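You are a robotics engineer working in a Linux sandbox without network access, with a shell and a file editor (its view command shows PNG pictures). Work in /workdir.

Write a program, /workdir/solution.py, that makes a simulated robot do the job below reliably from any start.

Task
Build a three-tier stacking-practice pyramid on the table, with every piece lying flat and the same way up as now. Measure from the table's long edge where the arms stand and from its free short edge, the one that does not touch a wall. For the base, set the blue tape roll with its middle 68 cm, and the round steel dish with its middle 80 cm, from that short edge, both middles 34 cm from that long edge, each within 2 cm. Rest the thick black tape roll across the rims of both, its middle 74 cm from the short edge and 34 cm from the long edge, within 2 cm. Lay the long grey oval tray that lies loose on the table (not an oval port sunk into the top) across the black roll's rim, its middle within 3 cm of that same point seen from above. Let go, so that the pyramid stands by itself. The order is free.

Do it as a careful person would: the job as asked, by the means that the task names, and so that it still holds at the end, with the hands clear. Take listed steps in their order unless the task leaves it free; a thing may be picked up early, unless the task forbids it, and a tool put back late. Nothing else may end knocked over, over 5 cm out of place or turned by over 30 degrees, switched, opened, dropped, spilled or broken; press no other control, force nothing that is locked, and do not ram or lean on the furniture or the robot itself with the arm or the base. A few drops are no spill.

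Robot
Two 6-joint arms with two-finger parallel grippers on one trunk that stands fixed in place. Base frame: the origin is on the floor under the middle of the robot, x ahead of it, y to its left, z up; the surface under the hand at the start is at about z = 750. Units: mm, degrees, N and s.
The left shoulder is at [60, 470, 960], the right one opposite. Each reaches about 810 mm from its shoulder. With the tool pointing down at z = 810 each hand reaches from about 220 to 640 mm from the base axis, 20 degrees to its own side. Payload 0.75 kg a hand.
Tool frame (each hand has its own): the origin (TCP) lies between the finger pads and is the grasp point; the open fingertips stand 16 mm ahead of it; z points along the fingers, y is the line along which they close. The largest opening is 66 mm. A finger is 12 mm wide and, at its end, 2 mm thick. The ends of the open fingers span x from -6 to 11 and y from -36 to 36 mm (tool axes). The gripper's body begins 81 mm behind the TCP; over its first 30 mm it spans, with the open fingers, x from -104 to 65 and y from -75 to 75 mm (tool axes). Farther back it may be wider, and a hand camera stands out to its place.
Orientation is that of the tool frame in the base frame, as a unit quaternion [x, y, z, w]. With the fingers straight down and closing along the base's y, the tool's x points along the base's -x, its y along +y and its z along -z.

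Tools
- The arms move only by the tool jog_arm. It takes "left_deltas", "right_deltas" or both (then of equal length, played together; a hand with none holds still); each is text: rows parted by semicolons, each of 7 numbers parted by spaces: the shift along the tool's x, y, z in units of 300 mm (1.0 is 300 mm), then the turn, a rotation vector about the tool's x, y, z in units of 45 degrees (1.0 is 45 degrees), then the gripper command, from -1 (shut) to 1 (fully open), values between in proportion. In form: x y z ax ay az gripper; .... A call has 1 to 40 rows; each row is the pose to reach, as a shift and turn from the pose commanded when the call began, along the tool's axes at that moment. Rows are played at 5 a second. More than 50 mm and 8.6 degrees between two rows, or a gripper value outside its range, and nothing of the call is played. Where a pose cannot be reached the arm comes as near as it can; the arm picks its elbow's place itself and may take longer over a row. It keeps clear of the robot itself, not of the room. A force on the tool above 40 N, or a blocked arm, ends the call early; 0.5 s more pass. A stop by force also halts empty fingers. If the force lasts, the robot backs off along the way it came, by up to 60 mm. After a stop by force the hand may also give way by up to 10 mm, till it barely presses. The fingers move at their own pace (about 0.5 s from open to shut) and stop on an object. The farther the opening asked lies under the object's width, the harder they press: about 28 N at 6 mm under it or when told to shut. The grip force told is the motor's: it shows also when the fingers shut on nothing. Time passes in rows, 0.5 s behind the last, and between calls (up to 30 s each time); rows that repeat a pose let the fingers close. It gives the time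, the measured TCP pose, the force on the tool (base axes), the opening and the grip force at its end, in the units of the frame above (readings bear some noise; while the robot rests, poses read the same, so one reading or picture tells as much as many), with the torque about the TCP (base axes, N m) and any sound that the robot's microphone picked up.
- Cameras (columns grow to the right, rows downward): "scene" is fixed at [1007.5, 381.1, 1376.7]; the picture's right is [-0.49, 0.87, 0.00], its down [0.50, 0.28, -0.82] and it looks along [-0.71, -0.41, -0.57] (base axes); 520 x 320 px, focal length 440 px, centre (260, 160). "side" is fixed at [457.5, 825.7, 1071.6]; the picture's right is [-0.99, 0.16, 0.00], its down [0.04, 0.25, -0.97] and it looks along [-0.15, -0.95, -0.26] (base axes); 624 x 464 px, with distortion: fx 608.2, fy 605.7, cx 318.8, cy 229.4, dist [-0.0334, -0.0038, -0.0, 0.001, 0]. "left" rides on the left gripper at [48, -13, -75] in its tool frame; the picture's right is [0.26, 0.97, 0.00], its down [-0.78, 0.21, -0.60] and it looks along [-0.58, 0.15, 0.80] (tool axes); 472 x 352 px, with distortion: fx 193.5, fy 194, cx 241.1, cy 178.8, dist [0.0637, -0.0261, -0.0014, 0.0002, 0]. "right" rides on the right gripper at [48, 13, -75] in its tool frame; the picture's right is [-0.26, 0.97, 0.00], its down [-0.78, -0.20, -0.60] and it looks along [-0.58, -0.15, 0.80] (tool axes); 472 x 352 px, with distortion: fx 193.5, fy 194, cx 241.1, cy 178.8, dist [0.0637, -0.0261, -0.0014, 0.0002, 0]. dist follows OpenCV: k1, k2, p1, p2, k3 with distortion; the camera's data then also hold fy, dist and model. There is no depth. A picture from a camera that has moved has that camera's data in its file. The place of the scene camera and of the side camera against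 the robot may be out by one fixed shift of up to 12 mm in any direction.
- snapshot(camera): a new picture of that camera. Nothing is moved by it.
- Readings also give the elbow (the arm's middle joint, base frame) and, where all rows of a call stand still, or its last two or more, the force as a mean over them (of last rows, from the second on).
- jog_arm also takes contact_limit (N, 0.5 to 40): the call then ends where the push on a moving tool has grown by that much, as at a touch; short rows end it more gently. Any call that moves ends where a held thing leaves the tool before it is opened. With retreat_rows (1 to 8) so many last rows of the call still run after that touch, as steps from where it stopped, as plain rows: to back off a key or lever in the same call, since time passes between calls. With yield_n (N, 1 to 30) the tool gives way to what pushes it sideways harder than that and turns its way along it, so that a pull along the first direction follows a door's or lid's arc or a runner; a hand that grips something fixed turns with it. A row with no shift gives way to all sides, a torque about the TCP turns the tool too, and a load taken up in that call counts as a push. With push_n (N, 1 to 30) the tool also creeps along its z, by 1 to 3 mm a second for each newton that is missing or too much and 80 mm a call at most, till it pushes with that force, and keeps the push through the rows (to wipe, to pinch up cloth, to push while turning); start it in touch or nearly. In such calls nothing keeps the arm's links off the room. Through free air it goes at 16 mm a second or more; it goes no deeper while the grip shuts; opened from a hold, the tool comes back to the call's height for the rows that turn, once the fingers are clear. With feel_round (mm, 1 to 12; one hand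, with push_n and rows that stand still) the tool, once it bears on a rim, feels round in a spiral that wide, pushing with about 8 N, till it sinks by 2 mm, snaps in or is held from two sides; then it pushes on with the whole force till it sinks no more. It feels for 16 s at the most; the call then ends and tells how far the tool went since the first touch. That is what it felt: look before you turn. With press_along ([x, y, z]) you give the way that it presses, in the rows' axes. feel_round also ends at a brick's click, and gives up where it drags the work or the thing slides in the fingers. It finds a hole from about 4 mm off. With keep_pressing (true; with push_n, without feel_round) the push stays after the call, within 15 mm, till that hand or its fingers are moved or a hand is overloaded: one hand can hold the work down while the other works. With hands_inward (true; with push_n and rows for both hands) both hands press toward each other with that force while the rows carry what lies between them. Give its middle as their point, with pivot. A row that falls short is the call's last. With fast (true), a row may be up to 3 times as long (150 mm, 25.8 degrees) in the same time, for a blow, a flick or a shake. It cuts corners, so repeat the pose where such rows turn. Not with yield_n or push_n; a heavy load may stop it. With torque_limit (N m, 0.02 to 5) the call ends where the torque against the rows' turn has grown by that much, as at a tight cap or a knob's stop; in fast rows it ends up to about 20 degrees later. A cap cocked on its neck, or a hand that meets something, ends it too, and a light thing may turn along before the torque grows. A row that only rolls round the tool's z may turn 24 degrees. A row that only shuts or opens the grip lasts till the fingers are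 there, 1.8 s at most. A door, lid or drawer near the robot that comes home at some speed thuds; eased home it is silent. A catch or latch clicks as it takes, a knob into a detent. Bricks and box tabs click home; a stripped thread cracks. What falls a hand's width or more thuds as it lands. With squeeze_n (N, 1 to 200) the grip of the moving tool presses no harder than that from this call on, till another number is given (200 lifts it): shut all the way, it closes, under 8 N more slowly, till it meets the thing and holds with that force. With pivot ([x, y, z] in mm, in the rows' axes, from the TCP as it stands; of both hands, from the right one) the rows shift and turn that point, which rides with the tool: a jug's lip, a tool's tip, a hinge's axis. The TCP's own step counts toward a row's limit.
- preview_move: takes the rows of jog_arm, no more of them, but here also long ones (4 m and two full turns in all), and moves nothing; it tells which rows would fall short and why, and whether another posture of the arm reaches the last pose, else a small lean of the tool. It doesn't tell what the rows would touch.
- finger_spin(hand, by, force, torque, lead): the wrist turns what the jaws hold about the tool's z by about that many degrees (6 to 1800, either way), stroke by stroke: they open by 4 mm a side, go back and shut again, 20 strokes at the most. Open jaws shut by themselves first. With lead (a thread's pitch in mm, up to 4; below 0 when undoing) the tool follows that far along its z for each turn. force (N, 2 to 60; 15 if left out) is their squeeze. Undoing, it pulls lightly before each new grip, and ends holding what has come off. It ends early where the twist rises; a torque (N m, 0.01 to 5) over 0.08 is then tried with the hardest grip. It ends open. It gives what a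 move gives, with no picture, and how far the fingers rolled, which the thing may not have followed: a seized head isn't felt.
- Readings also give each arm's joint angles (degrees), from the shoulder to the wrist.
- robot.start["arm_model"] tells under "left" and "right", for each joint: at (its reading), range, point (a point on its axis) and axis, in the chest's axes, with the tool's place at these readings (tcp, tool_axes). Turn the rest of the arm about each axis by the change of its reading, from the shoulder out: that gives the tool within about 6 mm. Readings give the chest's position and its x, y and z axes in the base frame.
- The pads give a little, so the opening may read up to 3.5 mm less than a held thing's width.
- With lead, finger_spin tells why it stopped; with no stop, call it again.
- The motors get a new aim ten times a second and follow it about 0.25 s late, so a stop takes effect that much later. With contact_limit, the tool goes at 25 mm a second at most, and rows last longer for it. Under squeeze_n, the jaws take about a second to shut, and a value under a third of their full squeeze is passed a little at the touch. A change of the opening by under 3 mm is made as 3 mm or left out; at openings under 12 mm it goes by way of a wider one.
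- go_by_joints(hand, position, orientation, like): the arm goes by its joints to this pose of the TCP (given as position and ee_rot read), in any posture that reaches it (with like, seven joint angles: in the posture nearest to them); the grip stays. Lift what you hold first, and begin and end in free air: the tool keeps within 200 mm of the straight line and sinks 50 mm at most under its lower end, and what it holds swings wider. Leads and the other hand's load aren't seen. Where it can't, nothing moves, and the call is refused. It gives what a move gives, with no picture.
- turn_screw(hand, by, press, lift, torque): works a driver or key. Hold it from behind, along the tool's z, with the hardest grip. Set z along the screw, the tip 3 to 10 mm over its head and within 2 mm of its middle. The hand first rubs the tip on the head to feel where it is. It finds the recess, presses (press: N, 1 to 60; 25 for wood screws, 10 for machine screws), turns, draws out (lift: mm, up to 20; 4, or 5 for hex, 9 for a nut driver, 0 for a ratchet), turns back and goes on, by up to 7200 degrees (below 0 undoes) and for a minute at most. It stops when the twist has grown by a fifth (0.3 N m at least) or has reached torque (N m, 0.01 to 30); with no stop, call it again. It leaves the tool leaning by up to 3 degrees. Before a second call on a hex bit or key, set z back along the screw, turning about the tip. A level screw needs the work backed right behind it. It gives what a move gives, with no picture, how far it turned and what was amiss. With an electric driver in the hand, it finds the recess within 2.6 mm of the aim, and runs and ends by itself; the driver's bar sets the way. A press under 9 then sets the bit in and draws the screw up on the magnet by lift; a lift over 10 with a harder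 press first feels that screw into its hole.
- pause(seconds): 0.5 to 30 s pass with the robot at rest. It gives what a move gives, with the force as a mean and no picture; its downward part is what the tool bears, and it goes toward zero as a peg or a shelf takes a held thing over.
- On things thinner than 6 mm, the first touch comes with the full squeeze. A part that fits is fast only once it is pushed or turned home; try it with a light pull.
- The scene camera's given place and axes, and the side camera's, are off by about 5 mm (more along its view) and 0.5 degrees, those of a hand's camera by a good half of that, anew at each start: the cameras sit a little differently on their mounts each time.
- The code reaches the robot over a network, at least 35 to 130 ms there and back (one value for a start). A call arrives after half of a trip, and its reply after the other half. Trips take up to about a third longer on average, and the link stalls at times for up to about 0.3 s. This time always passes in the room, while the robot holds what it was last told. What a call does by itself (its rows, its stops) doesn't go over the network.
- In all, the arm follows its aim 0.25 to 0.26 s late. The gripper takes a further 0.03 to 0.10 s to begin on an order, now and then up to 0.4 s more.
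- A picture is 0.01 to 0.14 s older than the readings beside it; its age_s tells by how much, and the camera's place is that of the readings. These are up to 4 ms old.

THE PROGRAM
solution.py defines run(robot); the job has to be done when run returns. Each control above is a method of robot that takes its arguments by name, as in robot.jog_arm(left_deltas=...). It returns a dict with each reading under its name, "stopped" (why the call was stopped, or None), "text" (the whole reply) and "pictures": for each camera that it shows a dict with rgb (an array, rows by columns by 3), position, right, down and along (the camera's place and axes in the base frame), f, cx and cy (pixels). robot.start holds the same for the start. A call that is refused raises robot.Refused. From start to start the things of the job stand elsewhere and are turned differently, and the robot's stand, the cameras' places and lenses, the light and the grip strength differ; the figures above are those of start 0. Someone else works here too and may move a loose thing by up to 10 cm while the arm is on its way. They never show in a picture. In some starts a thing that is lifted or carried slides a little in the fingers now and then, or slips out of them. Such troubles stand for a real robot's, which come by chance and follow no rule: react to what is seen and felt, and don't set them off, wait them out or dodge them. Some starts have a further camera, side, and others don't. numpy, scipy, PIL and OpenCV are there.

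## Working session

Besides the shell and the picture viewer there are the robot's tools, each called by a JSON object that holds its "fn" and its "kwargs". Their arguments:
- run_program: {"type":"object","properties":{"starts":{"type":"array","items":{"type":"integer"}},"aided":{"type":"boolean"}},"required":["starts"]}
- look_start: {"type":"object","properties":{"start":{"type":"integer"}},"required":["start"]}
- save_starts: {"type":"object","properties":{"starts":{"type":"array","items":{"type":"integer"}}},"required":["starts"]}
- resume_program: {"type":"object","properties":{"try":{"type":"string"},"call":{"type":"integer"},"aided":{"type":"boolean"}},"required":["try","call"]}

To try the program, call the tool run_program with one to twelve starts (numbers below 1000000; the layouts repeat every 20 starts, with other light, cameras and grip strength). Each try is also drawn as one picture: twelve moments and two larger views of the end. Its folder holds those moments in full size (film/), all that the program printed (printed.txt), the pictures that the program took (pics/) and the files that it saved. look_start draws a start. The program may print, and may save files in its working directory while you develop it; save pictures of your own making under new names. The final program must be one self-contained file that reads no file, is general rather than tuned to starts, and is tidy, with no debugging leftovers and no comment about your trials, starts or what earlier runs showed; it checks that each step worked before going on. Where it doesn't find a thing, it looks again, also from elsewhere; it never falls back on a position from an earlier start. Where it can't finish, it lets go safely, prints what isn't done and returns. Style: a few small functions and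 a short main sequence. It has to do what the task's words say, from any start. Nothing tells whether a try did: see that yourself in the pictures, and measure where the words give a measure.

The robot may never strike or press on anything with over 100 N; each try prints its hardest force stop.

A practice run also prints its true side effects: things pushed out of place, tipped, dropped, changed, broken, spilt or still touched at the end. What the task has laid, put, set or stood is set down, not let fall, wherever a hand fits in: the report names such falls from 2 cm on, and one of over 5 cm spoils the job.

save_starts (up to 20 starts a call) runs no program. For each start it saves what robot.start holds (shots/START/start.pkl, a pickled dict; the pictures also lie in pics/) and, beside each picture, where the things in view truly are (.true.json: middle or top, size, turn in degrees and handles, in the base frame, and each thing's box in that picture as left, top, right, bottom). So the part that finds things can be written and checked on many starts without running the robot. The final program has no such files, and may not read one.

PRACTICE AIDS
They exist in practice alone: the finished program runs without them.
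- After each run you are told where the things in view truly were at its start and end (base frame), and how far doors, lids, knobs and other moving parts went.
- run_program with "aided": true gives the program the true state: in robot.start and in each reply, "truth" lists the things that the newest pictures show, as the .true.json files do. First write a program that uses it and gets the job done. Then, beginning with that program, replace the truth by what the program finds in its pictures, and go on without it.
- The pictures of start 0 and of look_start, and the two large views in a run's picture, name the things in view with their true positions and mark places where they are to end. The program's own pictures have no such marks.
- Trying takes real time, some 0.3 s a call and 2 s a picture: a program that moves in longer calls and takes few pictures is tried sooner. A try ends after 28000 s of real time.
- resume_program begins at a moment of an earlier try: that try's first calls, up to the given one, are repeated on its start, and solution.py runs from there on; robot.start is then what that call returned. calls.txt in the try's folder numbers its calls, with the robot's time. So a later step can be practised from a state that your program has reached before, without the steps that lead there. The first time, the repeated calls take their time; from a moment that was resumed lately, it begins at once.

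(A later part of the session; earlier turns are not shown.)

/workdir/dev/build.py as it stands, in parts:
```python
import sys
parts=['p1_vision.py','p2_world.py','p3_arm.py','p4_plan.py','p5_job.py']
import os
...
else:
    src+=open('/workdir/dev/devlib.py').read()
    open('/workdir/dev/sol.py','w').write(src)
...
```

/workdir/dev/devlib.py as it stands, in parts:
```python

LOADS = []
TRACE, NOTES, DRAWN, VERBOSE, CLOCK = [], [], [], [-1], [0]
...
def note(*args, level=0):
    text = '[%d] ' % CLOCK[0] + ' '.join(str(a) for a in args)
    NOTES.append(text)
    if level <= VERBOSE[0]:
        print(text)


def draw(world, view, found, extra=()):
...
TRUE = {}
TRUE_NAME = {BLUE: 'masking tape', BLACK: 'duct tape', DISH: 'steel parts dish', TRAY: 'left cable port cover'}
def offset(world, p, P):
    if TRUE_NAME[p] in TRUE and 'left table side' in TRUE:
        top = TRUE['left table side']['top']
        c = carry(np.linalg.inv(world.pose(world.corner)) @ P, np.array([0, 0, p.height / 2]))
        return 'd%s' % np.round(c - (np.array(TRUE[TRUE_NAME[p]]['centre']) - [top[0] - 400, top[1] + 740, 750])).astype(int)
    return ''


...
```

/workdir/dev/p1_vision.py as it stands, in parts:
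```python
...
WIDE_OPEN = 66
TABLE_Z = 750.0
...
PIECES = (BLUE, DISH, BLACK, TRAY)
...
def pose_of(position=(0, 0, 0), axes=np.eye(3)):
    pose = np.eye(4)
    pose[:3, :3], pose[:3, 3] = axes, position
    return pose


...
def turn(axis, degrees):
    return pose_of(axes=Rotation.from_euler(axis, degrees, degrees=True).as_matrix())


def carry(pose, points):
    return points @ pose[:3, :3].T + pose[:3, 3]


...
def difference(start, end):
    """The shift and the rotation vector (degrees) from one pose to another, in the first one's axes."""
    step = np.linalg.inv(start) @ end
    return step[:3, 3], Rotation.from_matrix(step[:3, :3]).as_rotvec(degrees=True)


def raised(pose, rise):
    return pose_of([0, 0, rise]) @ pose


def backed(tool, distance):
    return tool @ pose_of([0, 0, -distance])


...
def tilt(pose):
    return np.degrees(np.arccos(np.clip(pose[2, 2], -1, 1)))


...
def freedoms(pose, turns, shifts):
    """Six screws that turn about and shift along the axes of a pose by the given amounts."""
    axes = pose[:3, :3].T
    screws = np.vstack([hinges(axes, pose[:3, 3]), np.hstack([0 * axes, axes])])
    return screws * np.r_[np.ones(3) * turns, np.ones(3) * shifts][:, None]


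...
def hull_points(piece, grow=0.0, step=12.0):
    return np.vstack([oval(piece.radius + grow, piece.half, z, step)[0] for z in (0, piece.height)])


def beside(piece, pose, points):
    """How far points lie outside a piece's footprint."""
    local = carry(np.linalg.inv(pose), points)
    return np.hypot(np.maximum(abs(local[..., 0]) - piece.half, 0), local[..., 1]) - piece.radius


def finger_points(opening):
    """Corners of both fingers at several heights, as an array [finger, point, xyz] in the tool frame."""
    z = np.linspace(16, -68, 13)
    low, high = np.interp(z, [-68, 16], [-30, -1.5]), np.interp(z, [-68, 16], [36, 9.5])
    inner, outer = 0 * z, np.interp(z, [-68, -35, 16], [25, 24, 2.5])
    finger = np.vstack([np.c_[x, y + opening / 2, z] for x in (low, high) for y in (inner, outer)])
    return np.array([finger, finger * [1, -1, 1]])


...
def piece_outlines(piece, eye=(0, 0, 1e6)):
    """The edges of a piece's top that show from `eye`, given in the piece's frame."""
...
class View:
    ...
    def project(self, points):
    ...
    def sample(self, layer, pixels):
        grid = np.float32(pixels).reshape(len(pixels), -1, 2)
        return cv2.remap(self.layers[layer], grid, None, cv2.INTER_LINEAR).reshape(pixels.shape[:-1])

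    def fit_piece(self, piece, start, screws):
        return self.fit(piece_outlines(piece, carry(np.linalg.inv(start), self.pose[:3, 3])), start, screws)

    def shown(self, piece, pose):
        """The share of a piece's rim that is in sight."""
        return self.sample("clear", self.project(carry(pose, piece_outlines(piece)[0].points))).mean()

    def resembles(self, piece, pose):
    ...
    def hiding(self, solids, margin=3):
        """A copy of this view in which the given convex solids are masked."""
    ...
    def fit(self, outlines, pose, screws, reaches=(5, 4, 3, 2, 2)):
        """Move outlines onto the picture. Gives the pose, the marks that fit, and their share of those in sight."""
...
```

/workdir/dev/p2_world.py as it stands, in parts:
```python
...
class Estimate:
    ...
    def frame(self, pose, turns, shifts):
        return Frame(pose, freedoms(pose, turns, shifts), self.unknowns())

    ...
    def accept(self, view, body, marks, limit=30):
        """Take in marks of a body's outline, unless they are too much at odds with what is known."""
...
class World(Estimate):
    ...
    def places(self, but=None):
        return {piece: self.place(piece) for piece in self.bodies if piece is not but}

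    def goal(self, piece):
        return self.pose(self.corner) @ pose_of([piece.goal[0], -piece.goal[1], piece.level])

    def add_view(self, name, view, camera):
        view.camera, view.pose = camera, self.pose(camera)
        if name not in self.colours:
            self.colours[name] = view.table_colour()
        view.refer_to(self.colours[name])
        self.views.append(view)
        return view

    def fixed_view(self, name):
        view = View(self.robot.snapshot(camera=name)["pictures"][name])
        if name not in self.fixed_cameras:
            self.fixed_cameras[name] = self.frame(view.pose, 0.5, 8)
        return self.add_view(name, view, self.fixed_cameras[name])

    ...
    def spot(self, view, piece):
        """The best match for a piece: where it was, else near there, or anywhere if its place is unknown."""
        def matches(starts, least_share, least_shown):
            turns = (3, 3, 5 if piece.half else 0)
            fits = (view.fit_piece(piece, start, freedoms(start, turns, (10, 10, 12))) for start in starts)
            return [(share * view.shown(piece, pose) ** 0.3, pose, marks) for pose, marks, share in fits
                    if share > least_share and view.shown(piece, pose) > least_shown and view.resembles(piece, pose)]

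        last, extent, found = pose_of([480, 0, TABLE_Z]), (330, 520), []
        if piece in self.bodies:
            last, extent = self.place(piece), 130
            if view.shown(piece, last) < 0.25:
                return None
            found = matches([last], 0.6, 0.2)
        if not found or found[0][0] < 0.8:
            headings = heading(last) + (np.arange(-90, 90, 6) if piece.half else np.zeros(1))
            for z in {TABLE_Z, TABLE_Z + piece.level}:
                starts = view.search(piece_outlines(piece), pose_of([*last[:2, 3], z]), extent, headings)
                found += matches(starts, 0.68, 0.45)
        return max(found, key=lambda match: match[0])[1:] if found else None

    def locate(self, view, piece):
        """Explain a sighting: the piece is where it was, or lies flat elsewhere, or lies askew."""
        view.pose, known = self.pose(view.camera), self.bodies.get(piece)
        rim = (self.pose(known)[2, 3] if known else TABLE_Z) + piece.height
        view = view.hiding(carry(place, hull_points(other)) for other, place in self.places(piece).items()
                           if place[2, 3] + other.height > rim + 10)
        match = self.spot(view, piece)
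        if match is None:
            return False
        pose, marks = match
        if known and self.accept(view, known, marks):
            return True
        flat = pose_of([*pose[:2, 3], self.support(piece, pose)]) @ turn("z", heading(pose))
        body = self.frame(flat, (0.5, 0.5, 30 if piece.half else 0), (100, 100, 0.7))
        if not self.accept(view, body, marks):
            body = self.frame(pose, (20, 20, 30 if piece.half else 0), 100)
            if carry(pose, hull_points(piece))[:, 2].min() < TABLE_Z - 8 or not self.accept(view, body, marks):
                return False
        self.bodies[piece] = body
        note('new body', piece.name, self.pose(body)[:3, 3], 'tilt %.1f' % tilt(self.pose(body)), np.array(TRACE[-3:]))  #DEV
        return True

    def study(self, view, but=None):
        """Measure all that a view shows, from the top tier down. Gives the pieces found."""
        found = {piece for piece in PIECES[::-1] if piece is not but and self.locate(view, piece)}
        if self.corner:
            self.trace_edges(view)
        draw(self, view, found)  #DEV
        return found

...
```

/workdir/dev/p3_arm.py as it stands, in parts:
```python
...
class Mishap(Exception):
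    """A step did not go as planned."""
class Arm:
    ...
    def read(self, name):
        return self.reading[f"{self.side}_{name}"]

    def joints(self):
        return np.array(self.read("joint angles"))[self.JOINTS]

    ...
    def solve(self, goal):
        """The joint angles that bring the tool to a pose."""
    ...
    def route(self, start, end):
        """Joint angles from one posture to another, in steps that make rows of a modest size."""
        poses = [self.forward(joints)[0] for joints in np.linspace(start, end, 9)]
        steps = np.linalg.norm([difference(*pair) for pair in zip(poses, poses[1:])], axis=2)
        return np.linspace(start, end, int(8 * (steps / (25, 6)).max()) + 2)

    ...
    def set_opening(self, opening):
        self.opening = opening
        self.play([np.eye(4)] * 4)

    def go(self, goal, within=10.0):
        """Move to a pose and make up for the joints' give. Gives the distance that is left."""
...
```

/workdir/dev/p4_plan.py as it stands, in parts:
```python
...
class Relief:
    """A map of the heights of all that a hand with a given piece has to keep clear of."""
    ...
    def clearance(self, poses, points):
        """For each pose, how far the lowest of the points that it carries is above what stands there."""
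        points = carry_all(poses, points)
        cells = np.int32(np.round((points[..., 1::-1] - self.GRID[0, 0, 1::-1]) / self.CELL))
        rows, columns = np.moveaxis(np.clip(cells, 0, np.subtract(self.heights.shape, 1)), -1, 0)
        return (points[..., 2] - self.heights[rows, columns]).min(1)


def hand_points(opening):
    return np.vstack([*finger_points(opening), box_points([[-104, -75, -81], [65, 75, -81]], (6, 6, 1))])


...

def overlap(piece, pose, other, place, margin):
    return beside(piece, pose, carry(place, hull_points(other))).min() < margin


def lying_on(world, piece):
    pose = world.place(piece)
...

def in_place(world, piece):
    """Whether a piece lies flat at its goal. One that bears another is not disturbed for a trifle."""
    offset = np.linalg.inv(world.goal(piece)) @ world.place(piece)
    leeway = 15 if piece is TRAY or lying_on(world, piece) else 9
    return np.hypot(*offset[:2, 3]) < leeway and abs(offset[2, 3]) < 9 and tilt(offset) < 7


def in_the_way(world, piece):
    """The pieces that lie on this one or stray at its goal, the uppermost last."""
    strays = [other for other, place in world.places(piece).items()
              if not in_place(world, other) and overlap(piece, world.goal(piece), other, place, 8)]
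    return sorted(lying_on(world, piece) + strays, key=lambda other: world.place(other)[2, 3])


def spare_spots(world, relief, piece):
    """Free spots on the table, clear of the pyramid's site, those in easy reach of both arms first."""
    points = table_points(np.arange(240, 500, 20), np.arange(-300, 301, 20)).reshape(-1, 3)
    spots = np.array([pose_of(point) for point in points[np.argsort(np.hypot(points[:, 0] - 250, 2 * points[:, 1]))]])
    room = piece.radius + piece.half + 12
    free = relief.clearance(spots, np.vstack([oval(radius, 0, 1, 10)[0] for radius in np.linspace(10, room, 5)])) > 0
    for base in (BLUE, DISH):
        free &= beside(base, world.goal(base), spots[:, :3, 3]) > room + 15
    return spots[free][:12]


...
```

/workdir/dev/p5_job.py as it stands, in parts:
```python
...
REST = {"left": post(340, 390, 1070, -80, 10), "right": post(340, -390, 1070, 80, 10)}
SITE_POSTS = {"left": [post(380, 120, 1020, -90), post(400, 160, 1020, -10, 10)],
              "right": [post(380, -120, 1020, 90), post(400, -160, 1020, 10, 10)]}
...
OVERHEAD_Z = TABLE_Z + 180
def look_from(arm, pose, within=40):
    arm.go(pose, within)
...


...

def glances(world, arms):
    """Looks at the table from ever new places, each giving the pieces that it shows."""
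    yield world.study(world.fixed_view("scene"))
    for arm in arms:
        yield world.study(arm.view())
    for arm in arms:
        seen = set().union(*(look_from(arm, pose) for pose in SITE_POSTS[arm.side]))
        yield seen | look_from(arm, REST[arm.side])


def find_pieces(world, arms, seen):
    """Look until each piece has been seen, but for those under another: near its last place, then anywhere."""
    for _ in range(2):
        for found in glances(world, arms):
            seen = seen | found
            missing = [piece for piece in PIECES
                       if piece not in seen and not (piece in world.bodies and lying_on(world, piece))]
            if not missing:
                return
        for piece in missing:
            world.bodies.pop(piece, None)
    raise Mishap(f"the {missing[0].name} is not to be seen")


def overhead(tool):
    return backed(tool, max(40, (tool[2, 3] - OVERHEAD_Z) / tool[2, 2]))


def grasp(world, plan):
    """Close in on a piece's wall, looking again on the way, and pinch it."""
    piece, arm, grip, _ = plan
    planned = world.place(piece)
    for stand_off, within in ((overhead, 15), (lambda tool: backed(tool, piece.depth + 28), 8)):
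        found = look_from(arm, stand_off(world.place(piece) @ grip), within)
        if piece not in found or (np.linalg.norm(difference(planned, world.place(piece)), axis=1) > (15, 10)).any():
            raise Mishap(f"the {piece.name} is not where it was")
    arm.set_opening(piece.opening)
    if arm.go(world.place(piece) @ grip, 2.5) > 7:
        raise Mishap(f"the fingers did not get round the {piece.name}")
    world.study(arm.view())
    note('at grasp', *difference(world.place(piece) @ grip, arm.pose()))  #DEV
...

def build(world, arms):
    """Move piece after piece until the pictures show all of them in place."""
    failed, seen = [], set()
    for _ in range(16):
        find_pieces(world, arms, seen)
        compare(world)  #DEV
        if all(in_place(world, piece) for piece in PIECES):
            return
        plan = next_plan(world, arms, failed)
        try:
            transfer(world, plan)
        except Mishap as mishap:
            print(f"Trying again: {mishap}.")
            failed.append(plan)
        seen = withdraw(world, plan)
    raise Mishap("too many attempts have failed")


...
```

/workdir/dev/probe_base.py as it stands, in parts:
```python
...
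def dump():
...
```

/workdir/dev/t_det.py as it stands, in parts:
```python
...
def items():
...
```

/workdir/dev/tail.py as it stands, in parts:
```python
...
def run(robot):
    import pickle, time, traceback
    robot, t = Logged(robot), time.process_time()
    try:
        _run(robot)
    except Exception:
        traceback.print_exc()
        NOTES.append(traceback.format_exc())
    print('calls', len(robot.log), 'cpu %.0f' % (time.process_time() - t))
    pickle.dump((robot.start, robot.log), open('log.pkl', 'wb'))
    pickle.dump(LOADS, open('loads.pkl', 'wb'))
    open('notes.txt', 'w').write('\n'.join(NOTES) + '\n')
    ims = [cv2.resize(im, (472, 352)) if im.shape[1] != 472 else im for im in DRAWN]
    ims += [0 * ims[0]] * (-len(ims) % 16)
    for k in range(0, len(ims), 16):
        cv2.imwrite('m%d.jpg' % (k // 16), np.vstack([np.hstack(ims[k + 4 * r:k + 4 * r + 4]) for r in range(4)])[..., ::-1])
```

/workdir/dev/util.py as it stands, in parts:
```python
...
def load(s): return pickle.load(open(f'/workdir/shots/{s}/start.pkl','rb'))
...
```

View /workdir/pics/a.png

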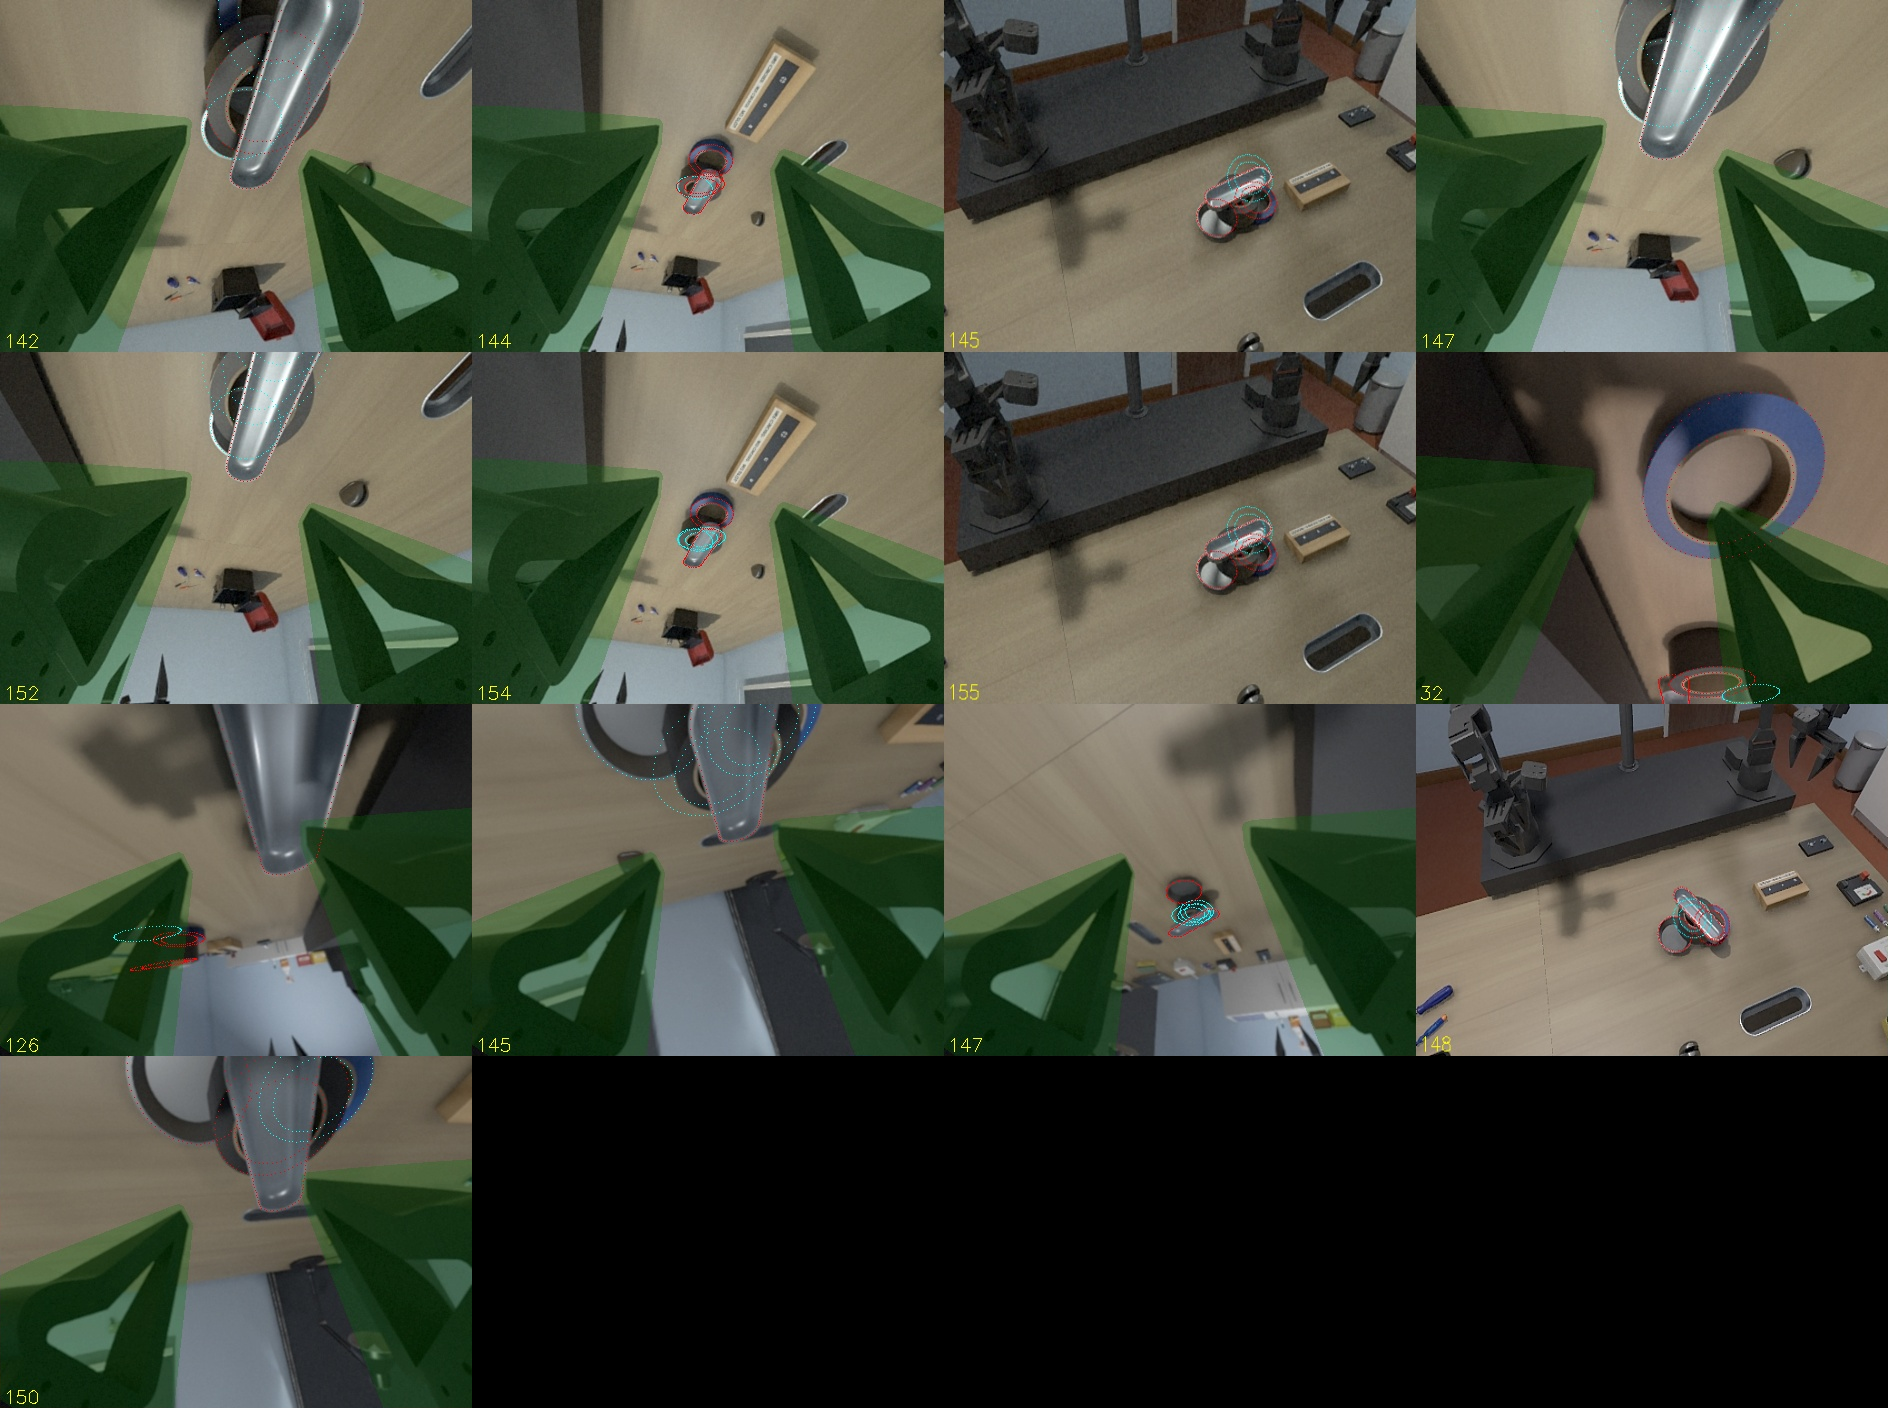

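```bash
cd /workdir/runs && python - <<'E'
import pickle
s,log=pickle.load(open('005_start2/log.pkl','rb'))
for i in range(58,66):
    n,kw,r=log[i]
    if n!='snapshot': print(i+1,r['right_opening'],r['right_gripper_force'],r['stopped'],[k for k in r if 'sound' in k], r['text'][-200:] if i==62 else '')
E
for s in 3 5 6; do echo == $s; awk '/ load /{n++} {print}' 005_start$s/notes.txt | grep -A4 ' load ' | grep -v '^--' | cut -c1-150 | grep -v 'carry at' | awk '/ load /{k++} (k%2==0){print}' | head -24; done
```

```text
59 3.5 26.6 None [] 
60 2.0 27.3 None [] 
61 2.0 27.4 None [] 
63 0.0 20.9 stopped in row 2 (right hand): the held thing left the tool; the commanded pose is now the measured one [] hest position: [0.0, 0.1, 959.9]
chest axes: [[1.0, 0.0, 0.0], [0.0, 1.0, 0.0], [0.0, 0.0, 1.0]]
stopped in row 2 (right hand): the held thing left the tool; the commanded pose is now the measured one
64 32.0 0.0 None [] 
65 32.0 0.0 None [] 
66 66.0 0.0 None [] 
== 3
[55] load 0.94 50 [0.1 0.5 0.1] [-0.   0.3  0.1] tilt 0.6 15.2 d[ 0 -3 -1]
[56]   go left [468.6 114.8 772.6] err [-3.2  0.1  1.6] 0.3 F [-5.6, 6.0, 4.3] r543
[57]   go left [468.6 114.8 772.6] err [-0.4 -1.   0.2] 0.3 F [-19.3, 16.3, 4.9] r543
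[59]   go left [468.  113.3 818.5] err [ -3.8   4.5 -22.5] 2.1 F [-3.6, 3.8, -7.6] r549
[60]   go left [468.  113.3 818.5] err [-1.3  0.5  2.1] 0.3 F [-4.0, 4.4, -7.8] r549
[82] load 0.92 46 [-0.9  0.2 -0.1] [0.1 0.8 0.3] tilt 0.6 3.0 d[ 2  0 -2]
[83]   go right [469.1 -90.9 775.3] err [-0.2  0.5  1.9] 0.5 F [1.0, 0.3, 6.3] r485
[85]   go right [ 460.2 -106.1  817.6] err [ -4.7   2.  -18.8] 1.9 F [13.1, 12.0, -9.2] r470
[86]   go right [ 460.2 -106.1  817.6] err [-0.9 -4.5 -1.4] 0.4 F [14.3, 12.3, -6.2] r470
[87]   go right [ 436.1 -151.6  930. ] err [0.5 1.5 5.1] 0.8 F [13.8, 11.5, -4.1] r449
[107] load 0.92 45 [-0.9  1.2  0.4] [0.4 0.6 0.6] tilt 0.2 17.5 d[ 2 -3  0]
[108]   go left [443.5  -0.1 808.9] err [-0.5  0.3  0.1] 0.3 F [4.6, -3.9, 2.5] r551
[110]   go left [439.   19.2 865.8] err [ -1.6  -1.5 -19. ] 1.7 F [14.9, -15.3, -4.5] r541
[111]   go left [439.   19.2 865.8] err [-0.3 -1.1 -0.2] 0.2 F [18.1, -19.6, -1.8] r541
[112]   go left [434.6  39.9 930. ] err [ 0.1 -1.9 -1.3] 0.6 F [17.1, -17.1, -1.4] r539
[131] load 0.98 43 [-1.2 -0.8 -1.7] [ 1.1  2.6 -2.4] tilt 2.7 1.5 d[-1 -4 -2]
[132]   go left [504.5  36.8 849.7] err [5.4 1.2 3.2] 0.7 F [5.8, -3.7, 4.7] r515
[133]   go left [504.5  36.8 849.7] err [ 1.1 -1.   1.5] 0.2 F [0.4, -0.6, 2.4] r515
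[135]   go left [489.4  53.7 886.5] err [ -4.1   0.1 -20. ] 1.8 F [15.5, -13.2, -5.8] r498
[136]   go left [489.4  53.7 886.5] err [-2.5  2.  -5.1] 1.1 F [-0.9, -0.4, -8.7] r498
== 5
[42] load 1.00 29 [0.8 0.  0.2] [-0.8  0.4  0.6] tilt 1.0 15.4 d[-1 -3  0]
[43]   go left [484.  163.  771.3] err [ 4.2 -1.   4.6] 0.4 F [4.4, -1.9, 5.7] r529
[44]   go left [484.  163.  771.3] err [ 2.8 -0.1 -0.5] 0.8 F [14.4, -9.3, 7.7] r529
[45]   go left [484.  163.  771.3] err [0.7 0.  0.5] 0.4 F [2.8, 0.3, 2.0] r529
[47]   go left [482.1 159.6 819.8] err [ -7.2   7.2 -23. ] 2.7 F [-2.5, 2.8, -8.1] r533
[80] load 0.93 50 [-0.3  0.  -1.1] [ 1.   0.7 -0.3] tilt 1.3 2.0 d[-1  1  0]
[81]   go right [470.  -45.8 772.2] err [-0.9  1.8  1. ] 0.2 F [-13.2, -12.9, 6.4] r512
[83]   go right [460.9 -59.8 814.9] err [ -2.8  -0.5 -22.2] 1.6 F [14.6, 13.8, -9.0] r497
[84]   go right [460.9 -59.8 814.9] err [ 0.5 -2.1 -0.4] 0.3 F [16.8, 14.9, -5.6] r497
[85]   go right [ 436.6 -107.4  930. ] err [1.7 1.  5.3] 0.5 F [14.7, 13.1, -3.0] r471
[104] load 0.91 30 [-3.5  1.5 -0.1] [ 1.6  2.5 -1.5] tilt 2.9 19.1 d[-2 -4 -1]
[105]   go left [469.4 100.5 810.6] err [0.6 1.3 4.1] 0.3 F [3.4, -1.4, 3.6] r550
[106]   go left [469.4 100.5 810.6] err [ 0.6 -0.   0.9] 0.4 F [3.8, -4.1, 6.1] r550
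[108]   go left [465.8  98.4 870.4] err [ -4.5   4.9 -25.6] 2.4 F [-2.1, 2.8, -8.5] r556
[109]   go left [465.8  98.4 870.4] err [ 0.  -1.   0.8] 0.3 F [5.8, -4.4, -5.7] r556
[130] load 0.98 46 [-0.3 -0.1  0.7] [-0.2  0.5 -0.7] tilt 1.3 1.7 d[ 0  0 -3]
[131]   go right [499.8  34.7 851.9] err [-1.   0.7  1. ] 0.3 F [2.2, 2.4, 5.1] r566
[133]   go right [481.8  19.7 887.7] err [ -0.5  -4.6 -30. ] 2.8 F [18.0, 21.9, -4.0] r548
[134]   go right [481.8  19.7 887.7] err [-0.4  1.   1. ] 0.2 F [17.2, 23.2, -2.7] r548
[135]   go right [462.8   2.2 930. ] err [ 0.7 -0.9  1.3] 0.6 F [15.5, 18.5, -1.6] r532
== 6
[55] load 0.98 43 [-0.9  0.5 -0.3] [ 0.   2.7 -0.2] tilt 2.5 17.4 d[-2 -2 -1]
[56]   go left [469.6 109.3 773.1] err [-0.3  0.3  0.7] 0.4 F [3.7, -2.4, 4.7] r546
[58]   go left [468.6 109.1 821.9] err [ -6.   4. -24.] 2.6 F [-0.7, 2.1, -7.6] r549
[59]   go left [468.6 109.1 821.9] err [-0.3 -0.2 -0.4] 0.2 F [-0.9, 1.0, -7.3] r549
[60]   go left [467.2 107.1 930. ] err [ 0.5  1.4 -0.2] 0.1 F [-0.2, 0.9, -8.0] r572
[78] load 1.00 72 [ 0.7  0.4 -1.1] [-0.3 -0.2  0. ] tilt 0.7 2.0 d[ 0  0 -3]
[79]   go right [443.1 -76.4 776.8] err [ 5.6  6.1 23.8] 2.5 F [5.6, 3.0, 5.5] r474
[80]   go right [443.1 -76.4 776.8] err [-0.3  0.  -0.9] 0.1 F [5.0, 5.5, 4.8] r474
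[82]   go right [427.9 -86.5 816.9] err [ -1.7  -3.8 -19.1] 1.7 F [13.6, 12.7, -8.5] r459
[83]   go right [427.9 -86.5 816.9] err [-1.  -1.2 -1.5] 0.5 F [8.5, 8.2, -9.2] r459
[104] load 0.89 24 [-2.2 -2.3  8.5] [-3.3 -0.9 -1.5] tilt 3.5 18.5 d[-2 -5  5]
[105]   go left [505.9  57.  805.6] err [ 3.1 -1.3  5.6] 0.8 F [-17.1, 18.0, 2.8] r564
[106]   go left [505.9  57.  805.6] err [ 2.8 -2.5  4.8] 1.0 F [3.5, -3.9, 6.8] r564
[107]   go left [505.9  57.  805.6] err [ 2.2 -2.1  4.3] 0.9 F [8.3, -7.6, 8.6] r564
[108]   go left [505.9  57.  805.6] err [ 2.4 -1.9  4.4] 0.9 F [1.5, -0.6, 7.3] r564
[134] load 1.00 37 [-0.  -0.9 -1.7] [1.2 1.2 0.2] tilt 1.7 1.4 d[-3 -3  0]
[135]   go left [491.6  37.8 849.9] err [ 1.2 -1.3 -0.8] 0.2 F [16.4, -14.8, 7.9] r573
[137]   go left [486.8  46.5 887.6] err [ -2.6  -2.2 -19.3] 1.4 F [19.5, -19.5, -2.9] r571
[138]   go left [486.8  46.5 887.6] err [-0.8  0.3  1.5] 0.2 F [20.6, -20.1, 0.3] r571
[139]   go left [481.6  55.3 930. ] err [-1.5  0.9 -5. ] 0.7 F [1.2, -1.1, -7.9] r573
```

```bash
cd /workdir/dev && python - <<'E'
s=open('p1_vision.py').read()
s=s.replace('''        """The share of a piece's rim that is in sight."""
        return self.sample("clear", self.project(carry(pose, piece_outlines(piece)[0].points))).mean()
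''','''        """The share of a piece's rim that is in sight, and neither too far off nor at too low an angle."""
        rim = carry(pose, piece_outlines(piece)[0].points)
        distance = np.linalg.norm(rim - self.pose[:3, 3], axis=1)
        slant = (self.pose[2, 3] - rim[:, 2]) / distance
        return np.mean(self.sample("clear", self.project(rim)) * (slant > 0.3) * (slant * self.focal[0] > distance / 6))
''')
open('p1_vision.py','w').write(s)

s=open('p2_world.py').read()
s=s.replace('''    def add_view(self''','''    def expect(self, piece, pose):
        """Note that a piece has been set down, or has been borne on, at about this pose."""
        self.bodies[piece] = self.frame(pose, (0.5, 0.5, 5), (6, 6, 0.7))

    def lying_on(self, piece):
        pose = self.place(piece)
        return [other for other, place in self.places(piece).items()
                if place[2, 3] > pose[2, 3] + 6 and overlap(piece, pose, other, place, 0)]

    def add_view(self''')
s=s.replace('''            found = matches([last], 0.6, 0.2)
        if not found or found[0][0] < 0.8:''','''            found = matches([last], 0.6, 0.2)
        if not (piece in self.bodies and self.lying_on(piece)) and (not found or found[0][0] < 0.8):''')
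s=s.replace('''        if known and self.accept(view, known, marks):
            return True
''','''        if known and self.accept(view, known, marks):
            return True
        if known and self.lying_on(piece):
            return False
''')
open('p2_world.py','w').write(s)

s=open('p1_vision.py').read()
s=s.replace('''def finger_points(opening):''','''def overlap(piece, pose, other, place, margin):
    return beside(piece, pose, carry(place, hull_points(other))).min() < margin


def finger_points(opening):''')
open('p1_vision.py','w').write(s)

s=open('p3_arm.py').read()
s=s.replace('''    def joints(self):''','''    def holds(self):
        return self.opening == 0 and self.read("opening") > 0.7

    def joints(self):''')
open('p3_arm.py','w').write(s)

s=open('p4_plan.py').read()
a=s.index('def overlap(');b=s.index('def in_place(')
s=s[:a]+s[b:]
s=s.replace('lying_on(world, piece)','world.lying_on(piece)')
a=s.index('def in_the_way(');b=s.index('def spare_spots(')
s=s[:a]+'''def strays(world, piece):
    """The other pieces that lie out of place where this one is to go."""
    return [other for other, place in world.places(piece).items()
            if not in_place(world, other) and overlap(piece, world.goal(piece), other, place, 8)]


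def in_the_way(world, piece):
    """The pieces that have to go before this one can be placed, the uppermost last."""
    return sorted(world.lying_on(piece) + strays(world, piece), key=lambda other: world.place(other)[2, 3])


'''+s[b:]
open('p4_plan.py','w').write(s)

s=open('p5_job.py').read()
a=s.index('def glances(')
s=s[:a]+'''def glances(world, arms):
    """Looks at the table from ever new places, each giving the pieces that it shows."""
    yield world.study(world.fixed_view("scene"))
    for arm in arms:
        seen = set().union(*(look_from(arm, pose) for pose in SITE_POSTS[arm.side]))
        arm.go(REST[arm.side], 40)
        yield seen


def find_pieces(world, arms, seen):
    """Look until each piece has been seen: near its last place, then anywhere. One may be hidden under another."""
    covered = {piece: world.bodies[piece] for piece in world.bodies if world.lying_on(piece)}
    for _ in range(2):
        for found in glances(world, arms):
            seen = seen | found
            if len(seen) == len(PIECES):
                return
        note('missing', [piece.name for piece in set(PIECES) - seen])  #DEV
        world.bodies = {piece: world.bodies[piece] for piece in seen}
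    world.bodies = {**covered, **world.bodies}
    for piece in set(PIECES) - seen:
        if piece not in covered or not world.lying_on(piece):
            raise Mishap(f"the {piece.name} is not to be seen")


def overhead(tool):
    return backed(tool, max(40, (tool[2, 3] - OVERHEAD_Z) / tool[2, 2]))


def grasp(world, plan):
    """Close in on a piece's wall, looking again on the way, and pinch it."""
    piece, arm, grip, _ = plan
    planned = world.place(piece)

    def moved(limit):
        return (np.linalg.norm(difference(planned, world.place(piece)), axis=1) > (limit, 10)).any()

    for stand_off, within in ((overhead, 15), (lambda tool: backed(tool, piece.depth + 28), 8)):
        if piece not in look_from(arm, stand_off(world.place(piece) @ grip), within) or moved(15):
            raise Mishap(f"the {piece.name} is not where it was")
    planned = world.place(piece)
    arm.set_opening(piece.opening)
    short = arm.go(planned @ grip, 2.5)
    found = world.study(arm.view())
    note('at grasp', piece in found, *difference(world.place(piece) @ grip, arm.pose()))  #DEV
    if short > 7 or moved(10):
        raise Mishap(f"the fingers did not get round the {piece.name}")
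    arm.set_opening(0)
    note('shut', arm.read('opening'), *difference(world.place(piece) @ grip, arm.pose()), arm.read('wrist_force'))  #DEV
    if not arm.holds():
        raise Mishap(f"the fingers shut beside the {piece.name}")


def look_at_load(world, arm, piece, hold):
    """The pose of a held piece in the tool's frame. It may have turned and slid about the pinch since `hold`."""
    if not arm.holds():
        raise Mishap(f"the {piece.name} has slipped out")
    view, tool = arm.view(), arm.pose()
    pinch = tool @ pose_of([4, 0, 16 - piece.depth / 2])
    starts = [pinch @ turn("xy", angles) @ np.linalg.inv(pinch) @ tool @ hold for angles in product((0, -6, 6), repeat=2)]
    fits = [view.fit_piece(piece, start, freedoms(pinch, (6, 4, 2), (1.5, 1, 3))) for start in starts]
    pose, marks, share = max(fits, key=lambda fit: len(fit[1].points) - np.linalg.norm(difference(tool @ hold, fit[0])) / 3)
    LOADS.append((CLOCK[0], piece.name, tool, hold, pose, view.pose.copy(), arm.side, arm.read('opening'), world.colours[arm.side], TRUE.get(TRUE_NAME[piece]), world.pose(world.corner)))  #DEV
    note('load', '%.2f' % share, len(marks.points), *difference(tool @ hold, pose), 'tilt %.1f' % tilt(pose), arm.read('opening'), offset(world, piece, pose))  #DEV
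    if share > 0.55 and len(marks.points) > 14:
        hold = np.linalg.inv(tool) @ pose
    EVENTS.append((CLOCK[0], 'load', piece.name, arm.side, hold))  #DEV
    world.study(view.hiding([carry(tool @ hold, hull_points(piece, 4))]), but=piece)
    DRAWN.pop(); draw(world, view, (), [(piece, arm.pose() @ np.linalg.inv(tool) @ pose, (255, 255, 0))])  #DEV
    return hold


def carry_over(relief, plan, hold):
    """Bring the load above its target, no higher than the things on the way call for."""
    piece, arm, _, target = plan
    points = np.vstack([carry(hold, hull_points(piece, 12)), hand_points(20)])
    ends = [arm.pose(), target @ np.linalg.inv(hold)]
    heights = [(end @ hold)[2, 3] for end in ends]
    for height in np.arange(max(heights[0], heights[1] + 35), OVERHEAD_Z + 50, 8):
        start, end = (raised(end, height - now) for end, now in zip(ends, heights))
        way = np.array([arm.pose(joints) for joints in arm.route(arm.solve(start), arm.solve(end))])
        if relief.clearance(way, points).min() > 22:
            break
    note('carry at %.0f' % (height - TABLE_Z))  #DEV
    if height > heights[0] + 5:
        arm.go(start, 8)
    arm.go(end, 8)


def check_site(world, plan, hold):
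    """Make sure that nothing at the target has been moved while the load was on its way."""
    piece, arm, _, target = plan
    nearby = {other: place for other, place in world.places().items() if overlap(piece, target, other, place, 0)}
    solids = [carry(hold, hull_points(piece, 4)), *finger_points(arm.read("opening")), hand_points(0)[-36:]]
    world.study(world.fixed_view("scene").hiding(carry(arm.pose(), solid) for solid in solids), but=piece)
    for other, place in world.places().items():
        if other in nearby and np.linalg.norm(difference(nearby[other], place)[0]) > 12:
            raise Mishap(f"the {other.name} has moved")
        if other not in nearby and overlap(piece, target, other, place, -3):
            raise Mishap(f"the {other.name} is in the way")


def deliver(world, relief, plan, hold):
    """Carry the load to its target and lower it until it stands."""
    piece, arm, _, target = plan
    hold = look_at_load(world, arm, piece, hold)
    carry_over(relief, plan, hold)
    hold = look_at_load(world, arm, piece, hold)
    EVENTS.append((CLOCK[0] + 1, 'site', piece.name, arm.side, hold))  #DEV
    check_site(world, plan, hold)
    arm.go(raised(target, -1) @ np.linalg.inv(hold), 2.5)
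    EVENTS.append((CLOCK[0], 'put', piece.name, arm.side, np.linalg.inv(world.pose(world.corner)) @ target))  #DEV
    for other, place in {**world.places(), piece: target}.items():
        if overlap(piece, target, other, place, 10):
            world.expect(other, place)


def transfer(world, plan):
    """Take a piece and set it down at its target or, failing that, where it was."""
    piece, arm, _, target = plan
    grasp(world, plan)
    relief, origin, tool = Relief(world, piece), world.place(piece), arm.pose()
    hold = np.linalg.inv(tool) @ origin
    EVENTS.append((CLOCK[0], 'take', piece.name, arm.side, hold))  #DEV
    del world.bodies[piece]
    try:
        arm.go(raised(tool, 42), 8)
        deliver(world, relief, plan, hold)
    except Mishap:
        if arm.holds():
            deliver(world, relief, plan._replace(target=origin), hold)
        raise


def withdraw(world, plan):
    """Let go, draw the fingers out, look at the result and go to rest. Gives the pieces seen."""
    arm = plan.arm
    arm.set_opening(max(arm.opening, plan.piece.opening))
    arm.go(backed(arm.pose(), plan.piece.depth + 30), 12)
    arm.opening = WIDE_OPEN
    seen = look_from(arm, overhead(arm.pose()))
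    arm.go(REST[arm.side], 40)
    return seen


'''+s[s.index('def build('):]
open('p5_job.py','w').write(s)
s=open('devlib.py').read()
s=s.replace("LOADS = []","LOADS, EVENTS = [], []")
open('devlib.py','w').write(s)
s=open('tail.py').read()
s=s.replace("pickle.dump(LOADS,","pickle.dump((LOADS, EVENTS),")
open('tail.py','w').write(s)
E
grep -n "lying_on\|overlap" p4_plan.py p5_job.py; python build.py dev; timeout 100 python replay.py 005_start5 | head -20
```

```text
p4_plan.py:87:    leeway = 15 if piece is TRAY or world.lying_on(piece) else 9
p4_plan.py:94:            if not in_place(world, other) and overlap(piece, world.goal(piece), other, place, 8)]
p4_plan.py:99:    return sorted(world.lying_on(piece) + strays(world, piece), key=lambda other: world.place(other)[2, 3])
p4_plan.py:120:    while world.lying_on(piece):
p4_plan.py:121:        piece = world.lying_on(piece)[0]
p5_job.py:48:    covered = {piece: world.bodies[piece] for piece in world.bodies if world.lying_on(piece)}
p5_job.py:58:        if piece not in covered or not world.lying_on(piece):
p5_job.py:129:    nearby = {other: place for other, place in world.places().items() if overlap(piece, target, other, place, 0)}
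p5_job.py:135:        if other not in nearby and overlap(piece, target, other, place, -3):
p5_job.py:150:        if overlap(piece, target, other, place, 10):
1025 lines
[1] new body oval tray [ 270.6 -204.1  750. ] tilt 0.0 [2.8]
[1] new body black tape roll [237.1  51.4 750.1] tilt 0.1 [ 2.8 10.1]
[1] new body steel dish [ 413.1 -131.9  750.1] tilt 0.2 [ 2.8 10.1  3. ]
[1] new body blue tape roll [255.2 239.1 750. ] tilt 0.4 [10.1  3.  14. ]
[25] corner guess [153. 797.]
[28] state oval  [-209 -264  -73] t0 d[0 4 0] | black [-245   -8  -25] t0 d[0 2 0] | steel [ -73 -129    0] t1 d[-1  5 -1] | blue  [-231  120    1] t1 d[-1  0  1]
[28] plan blue tape roll left cost 5 tilt 0 at [-7.4 46.6] turn -0 r [269.1 523.2] to [489.8 115.4 750. ]
[35] at grasp True [-0.2 -0.7  0.4] [-0.6  0.  -0.2]
[36] shut 15.4 [-0.6 -0.1  0.9] [-0.5 -0.2 -0. ] [4.0, -4.1, 9.0]
[39] load 1.00 29 [-1.   0.1  1. ] [-2.   0.1 -0.6] tilt 2.6 15.4 d[-1 -2  2]
[39] carry at 42
[42] load 1.00 29 [0.7 0.  0.2] [-0.7  0.4  0.6] tilt 1.2 15.4 d[-1 -1  0]
end of log
```

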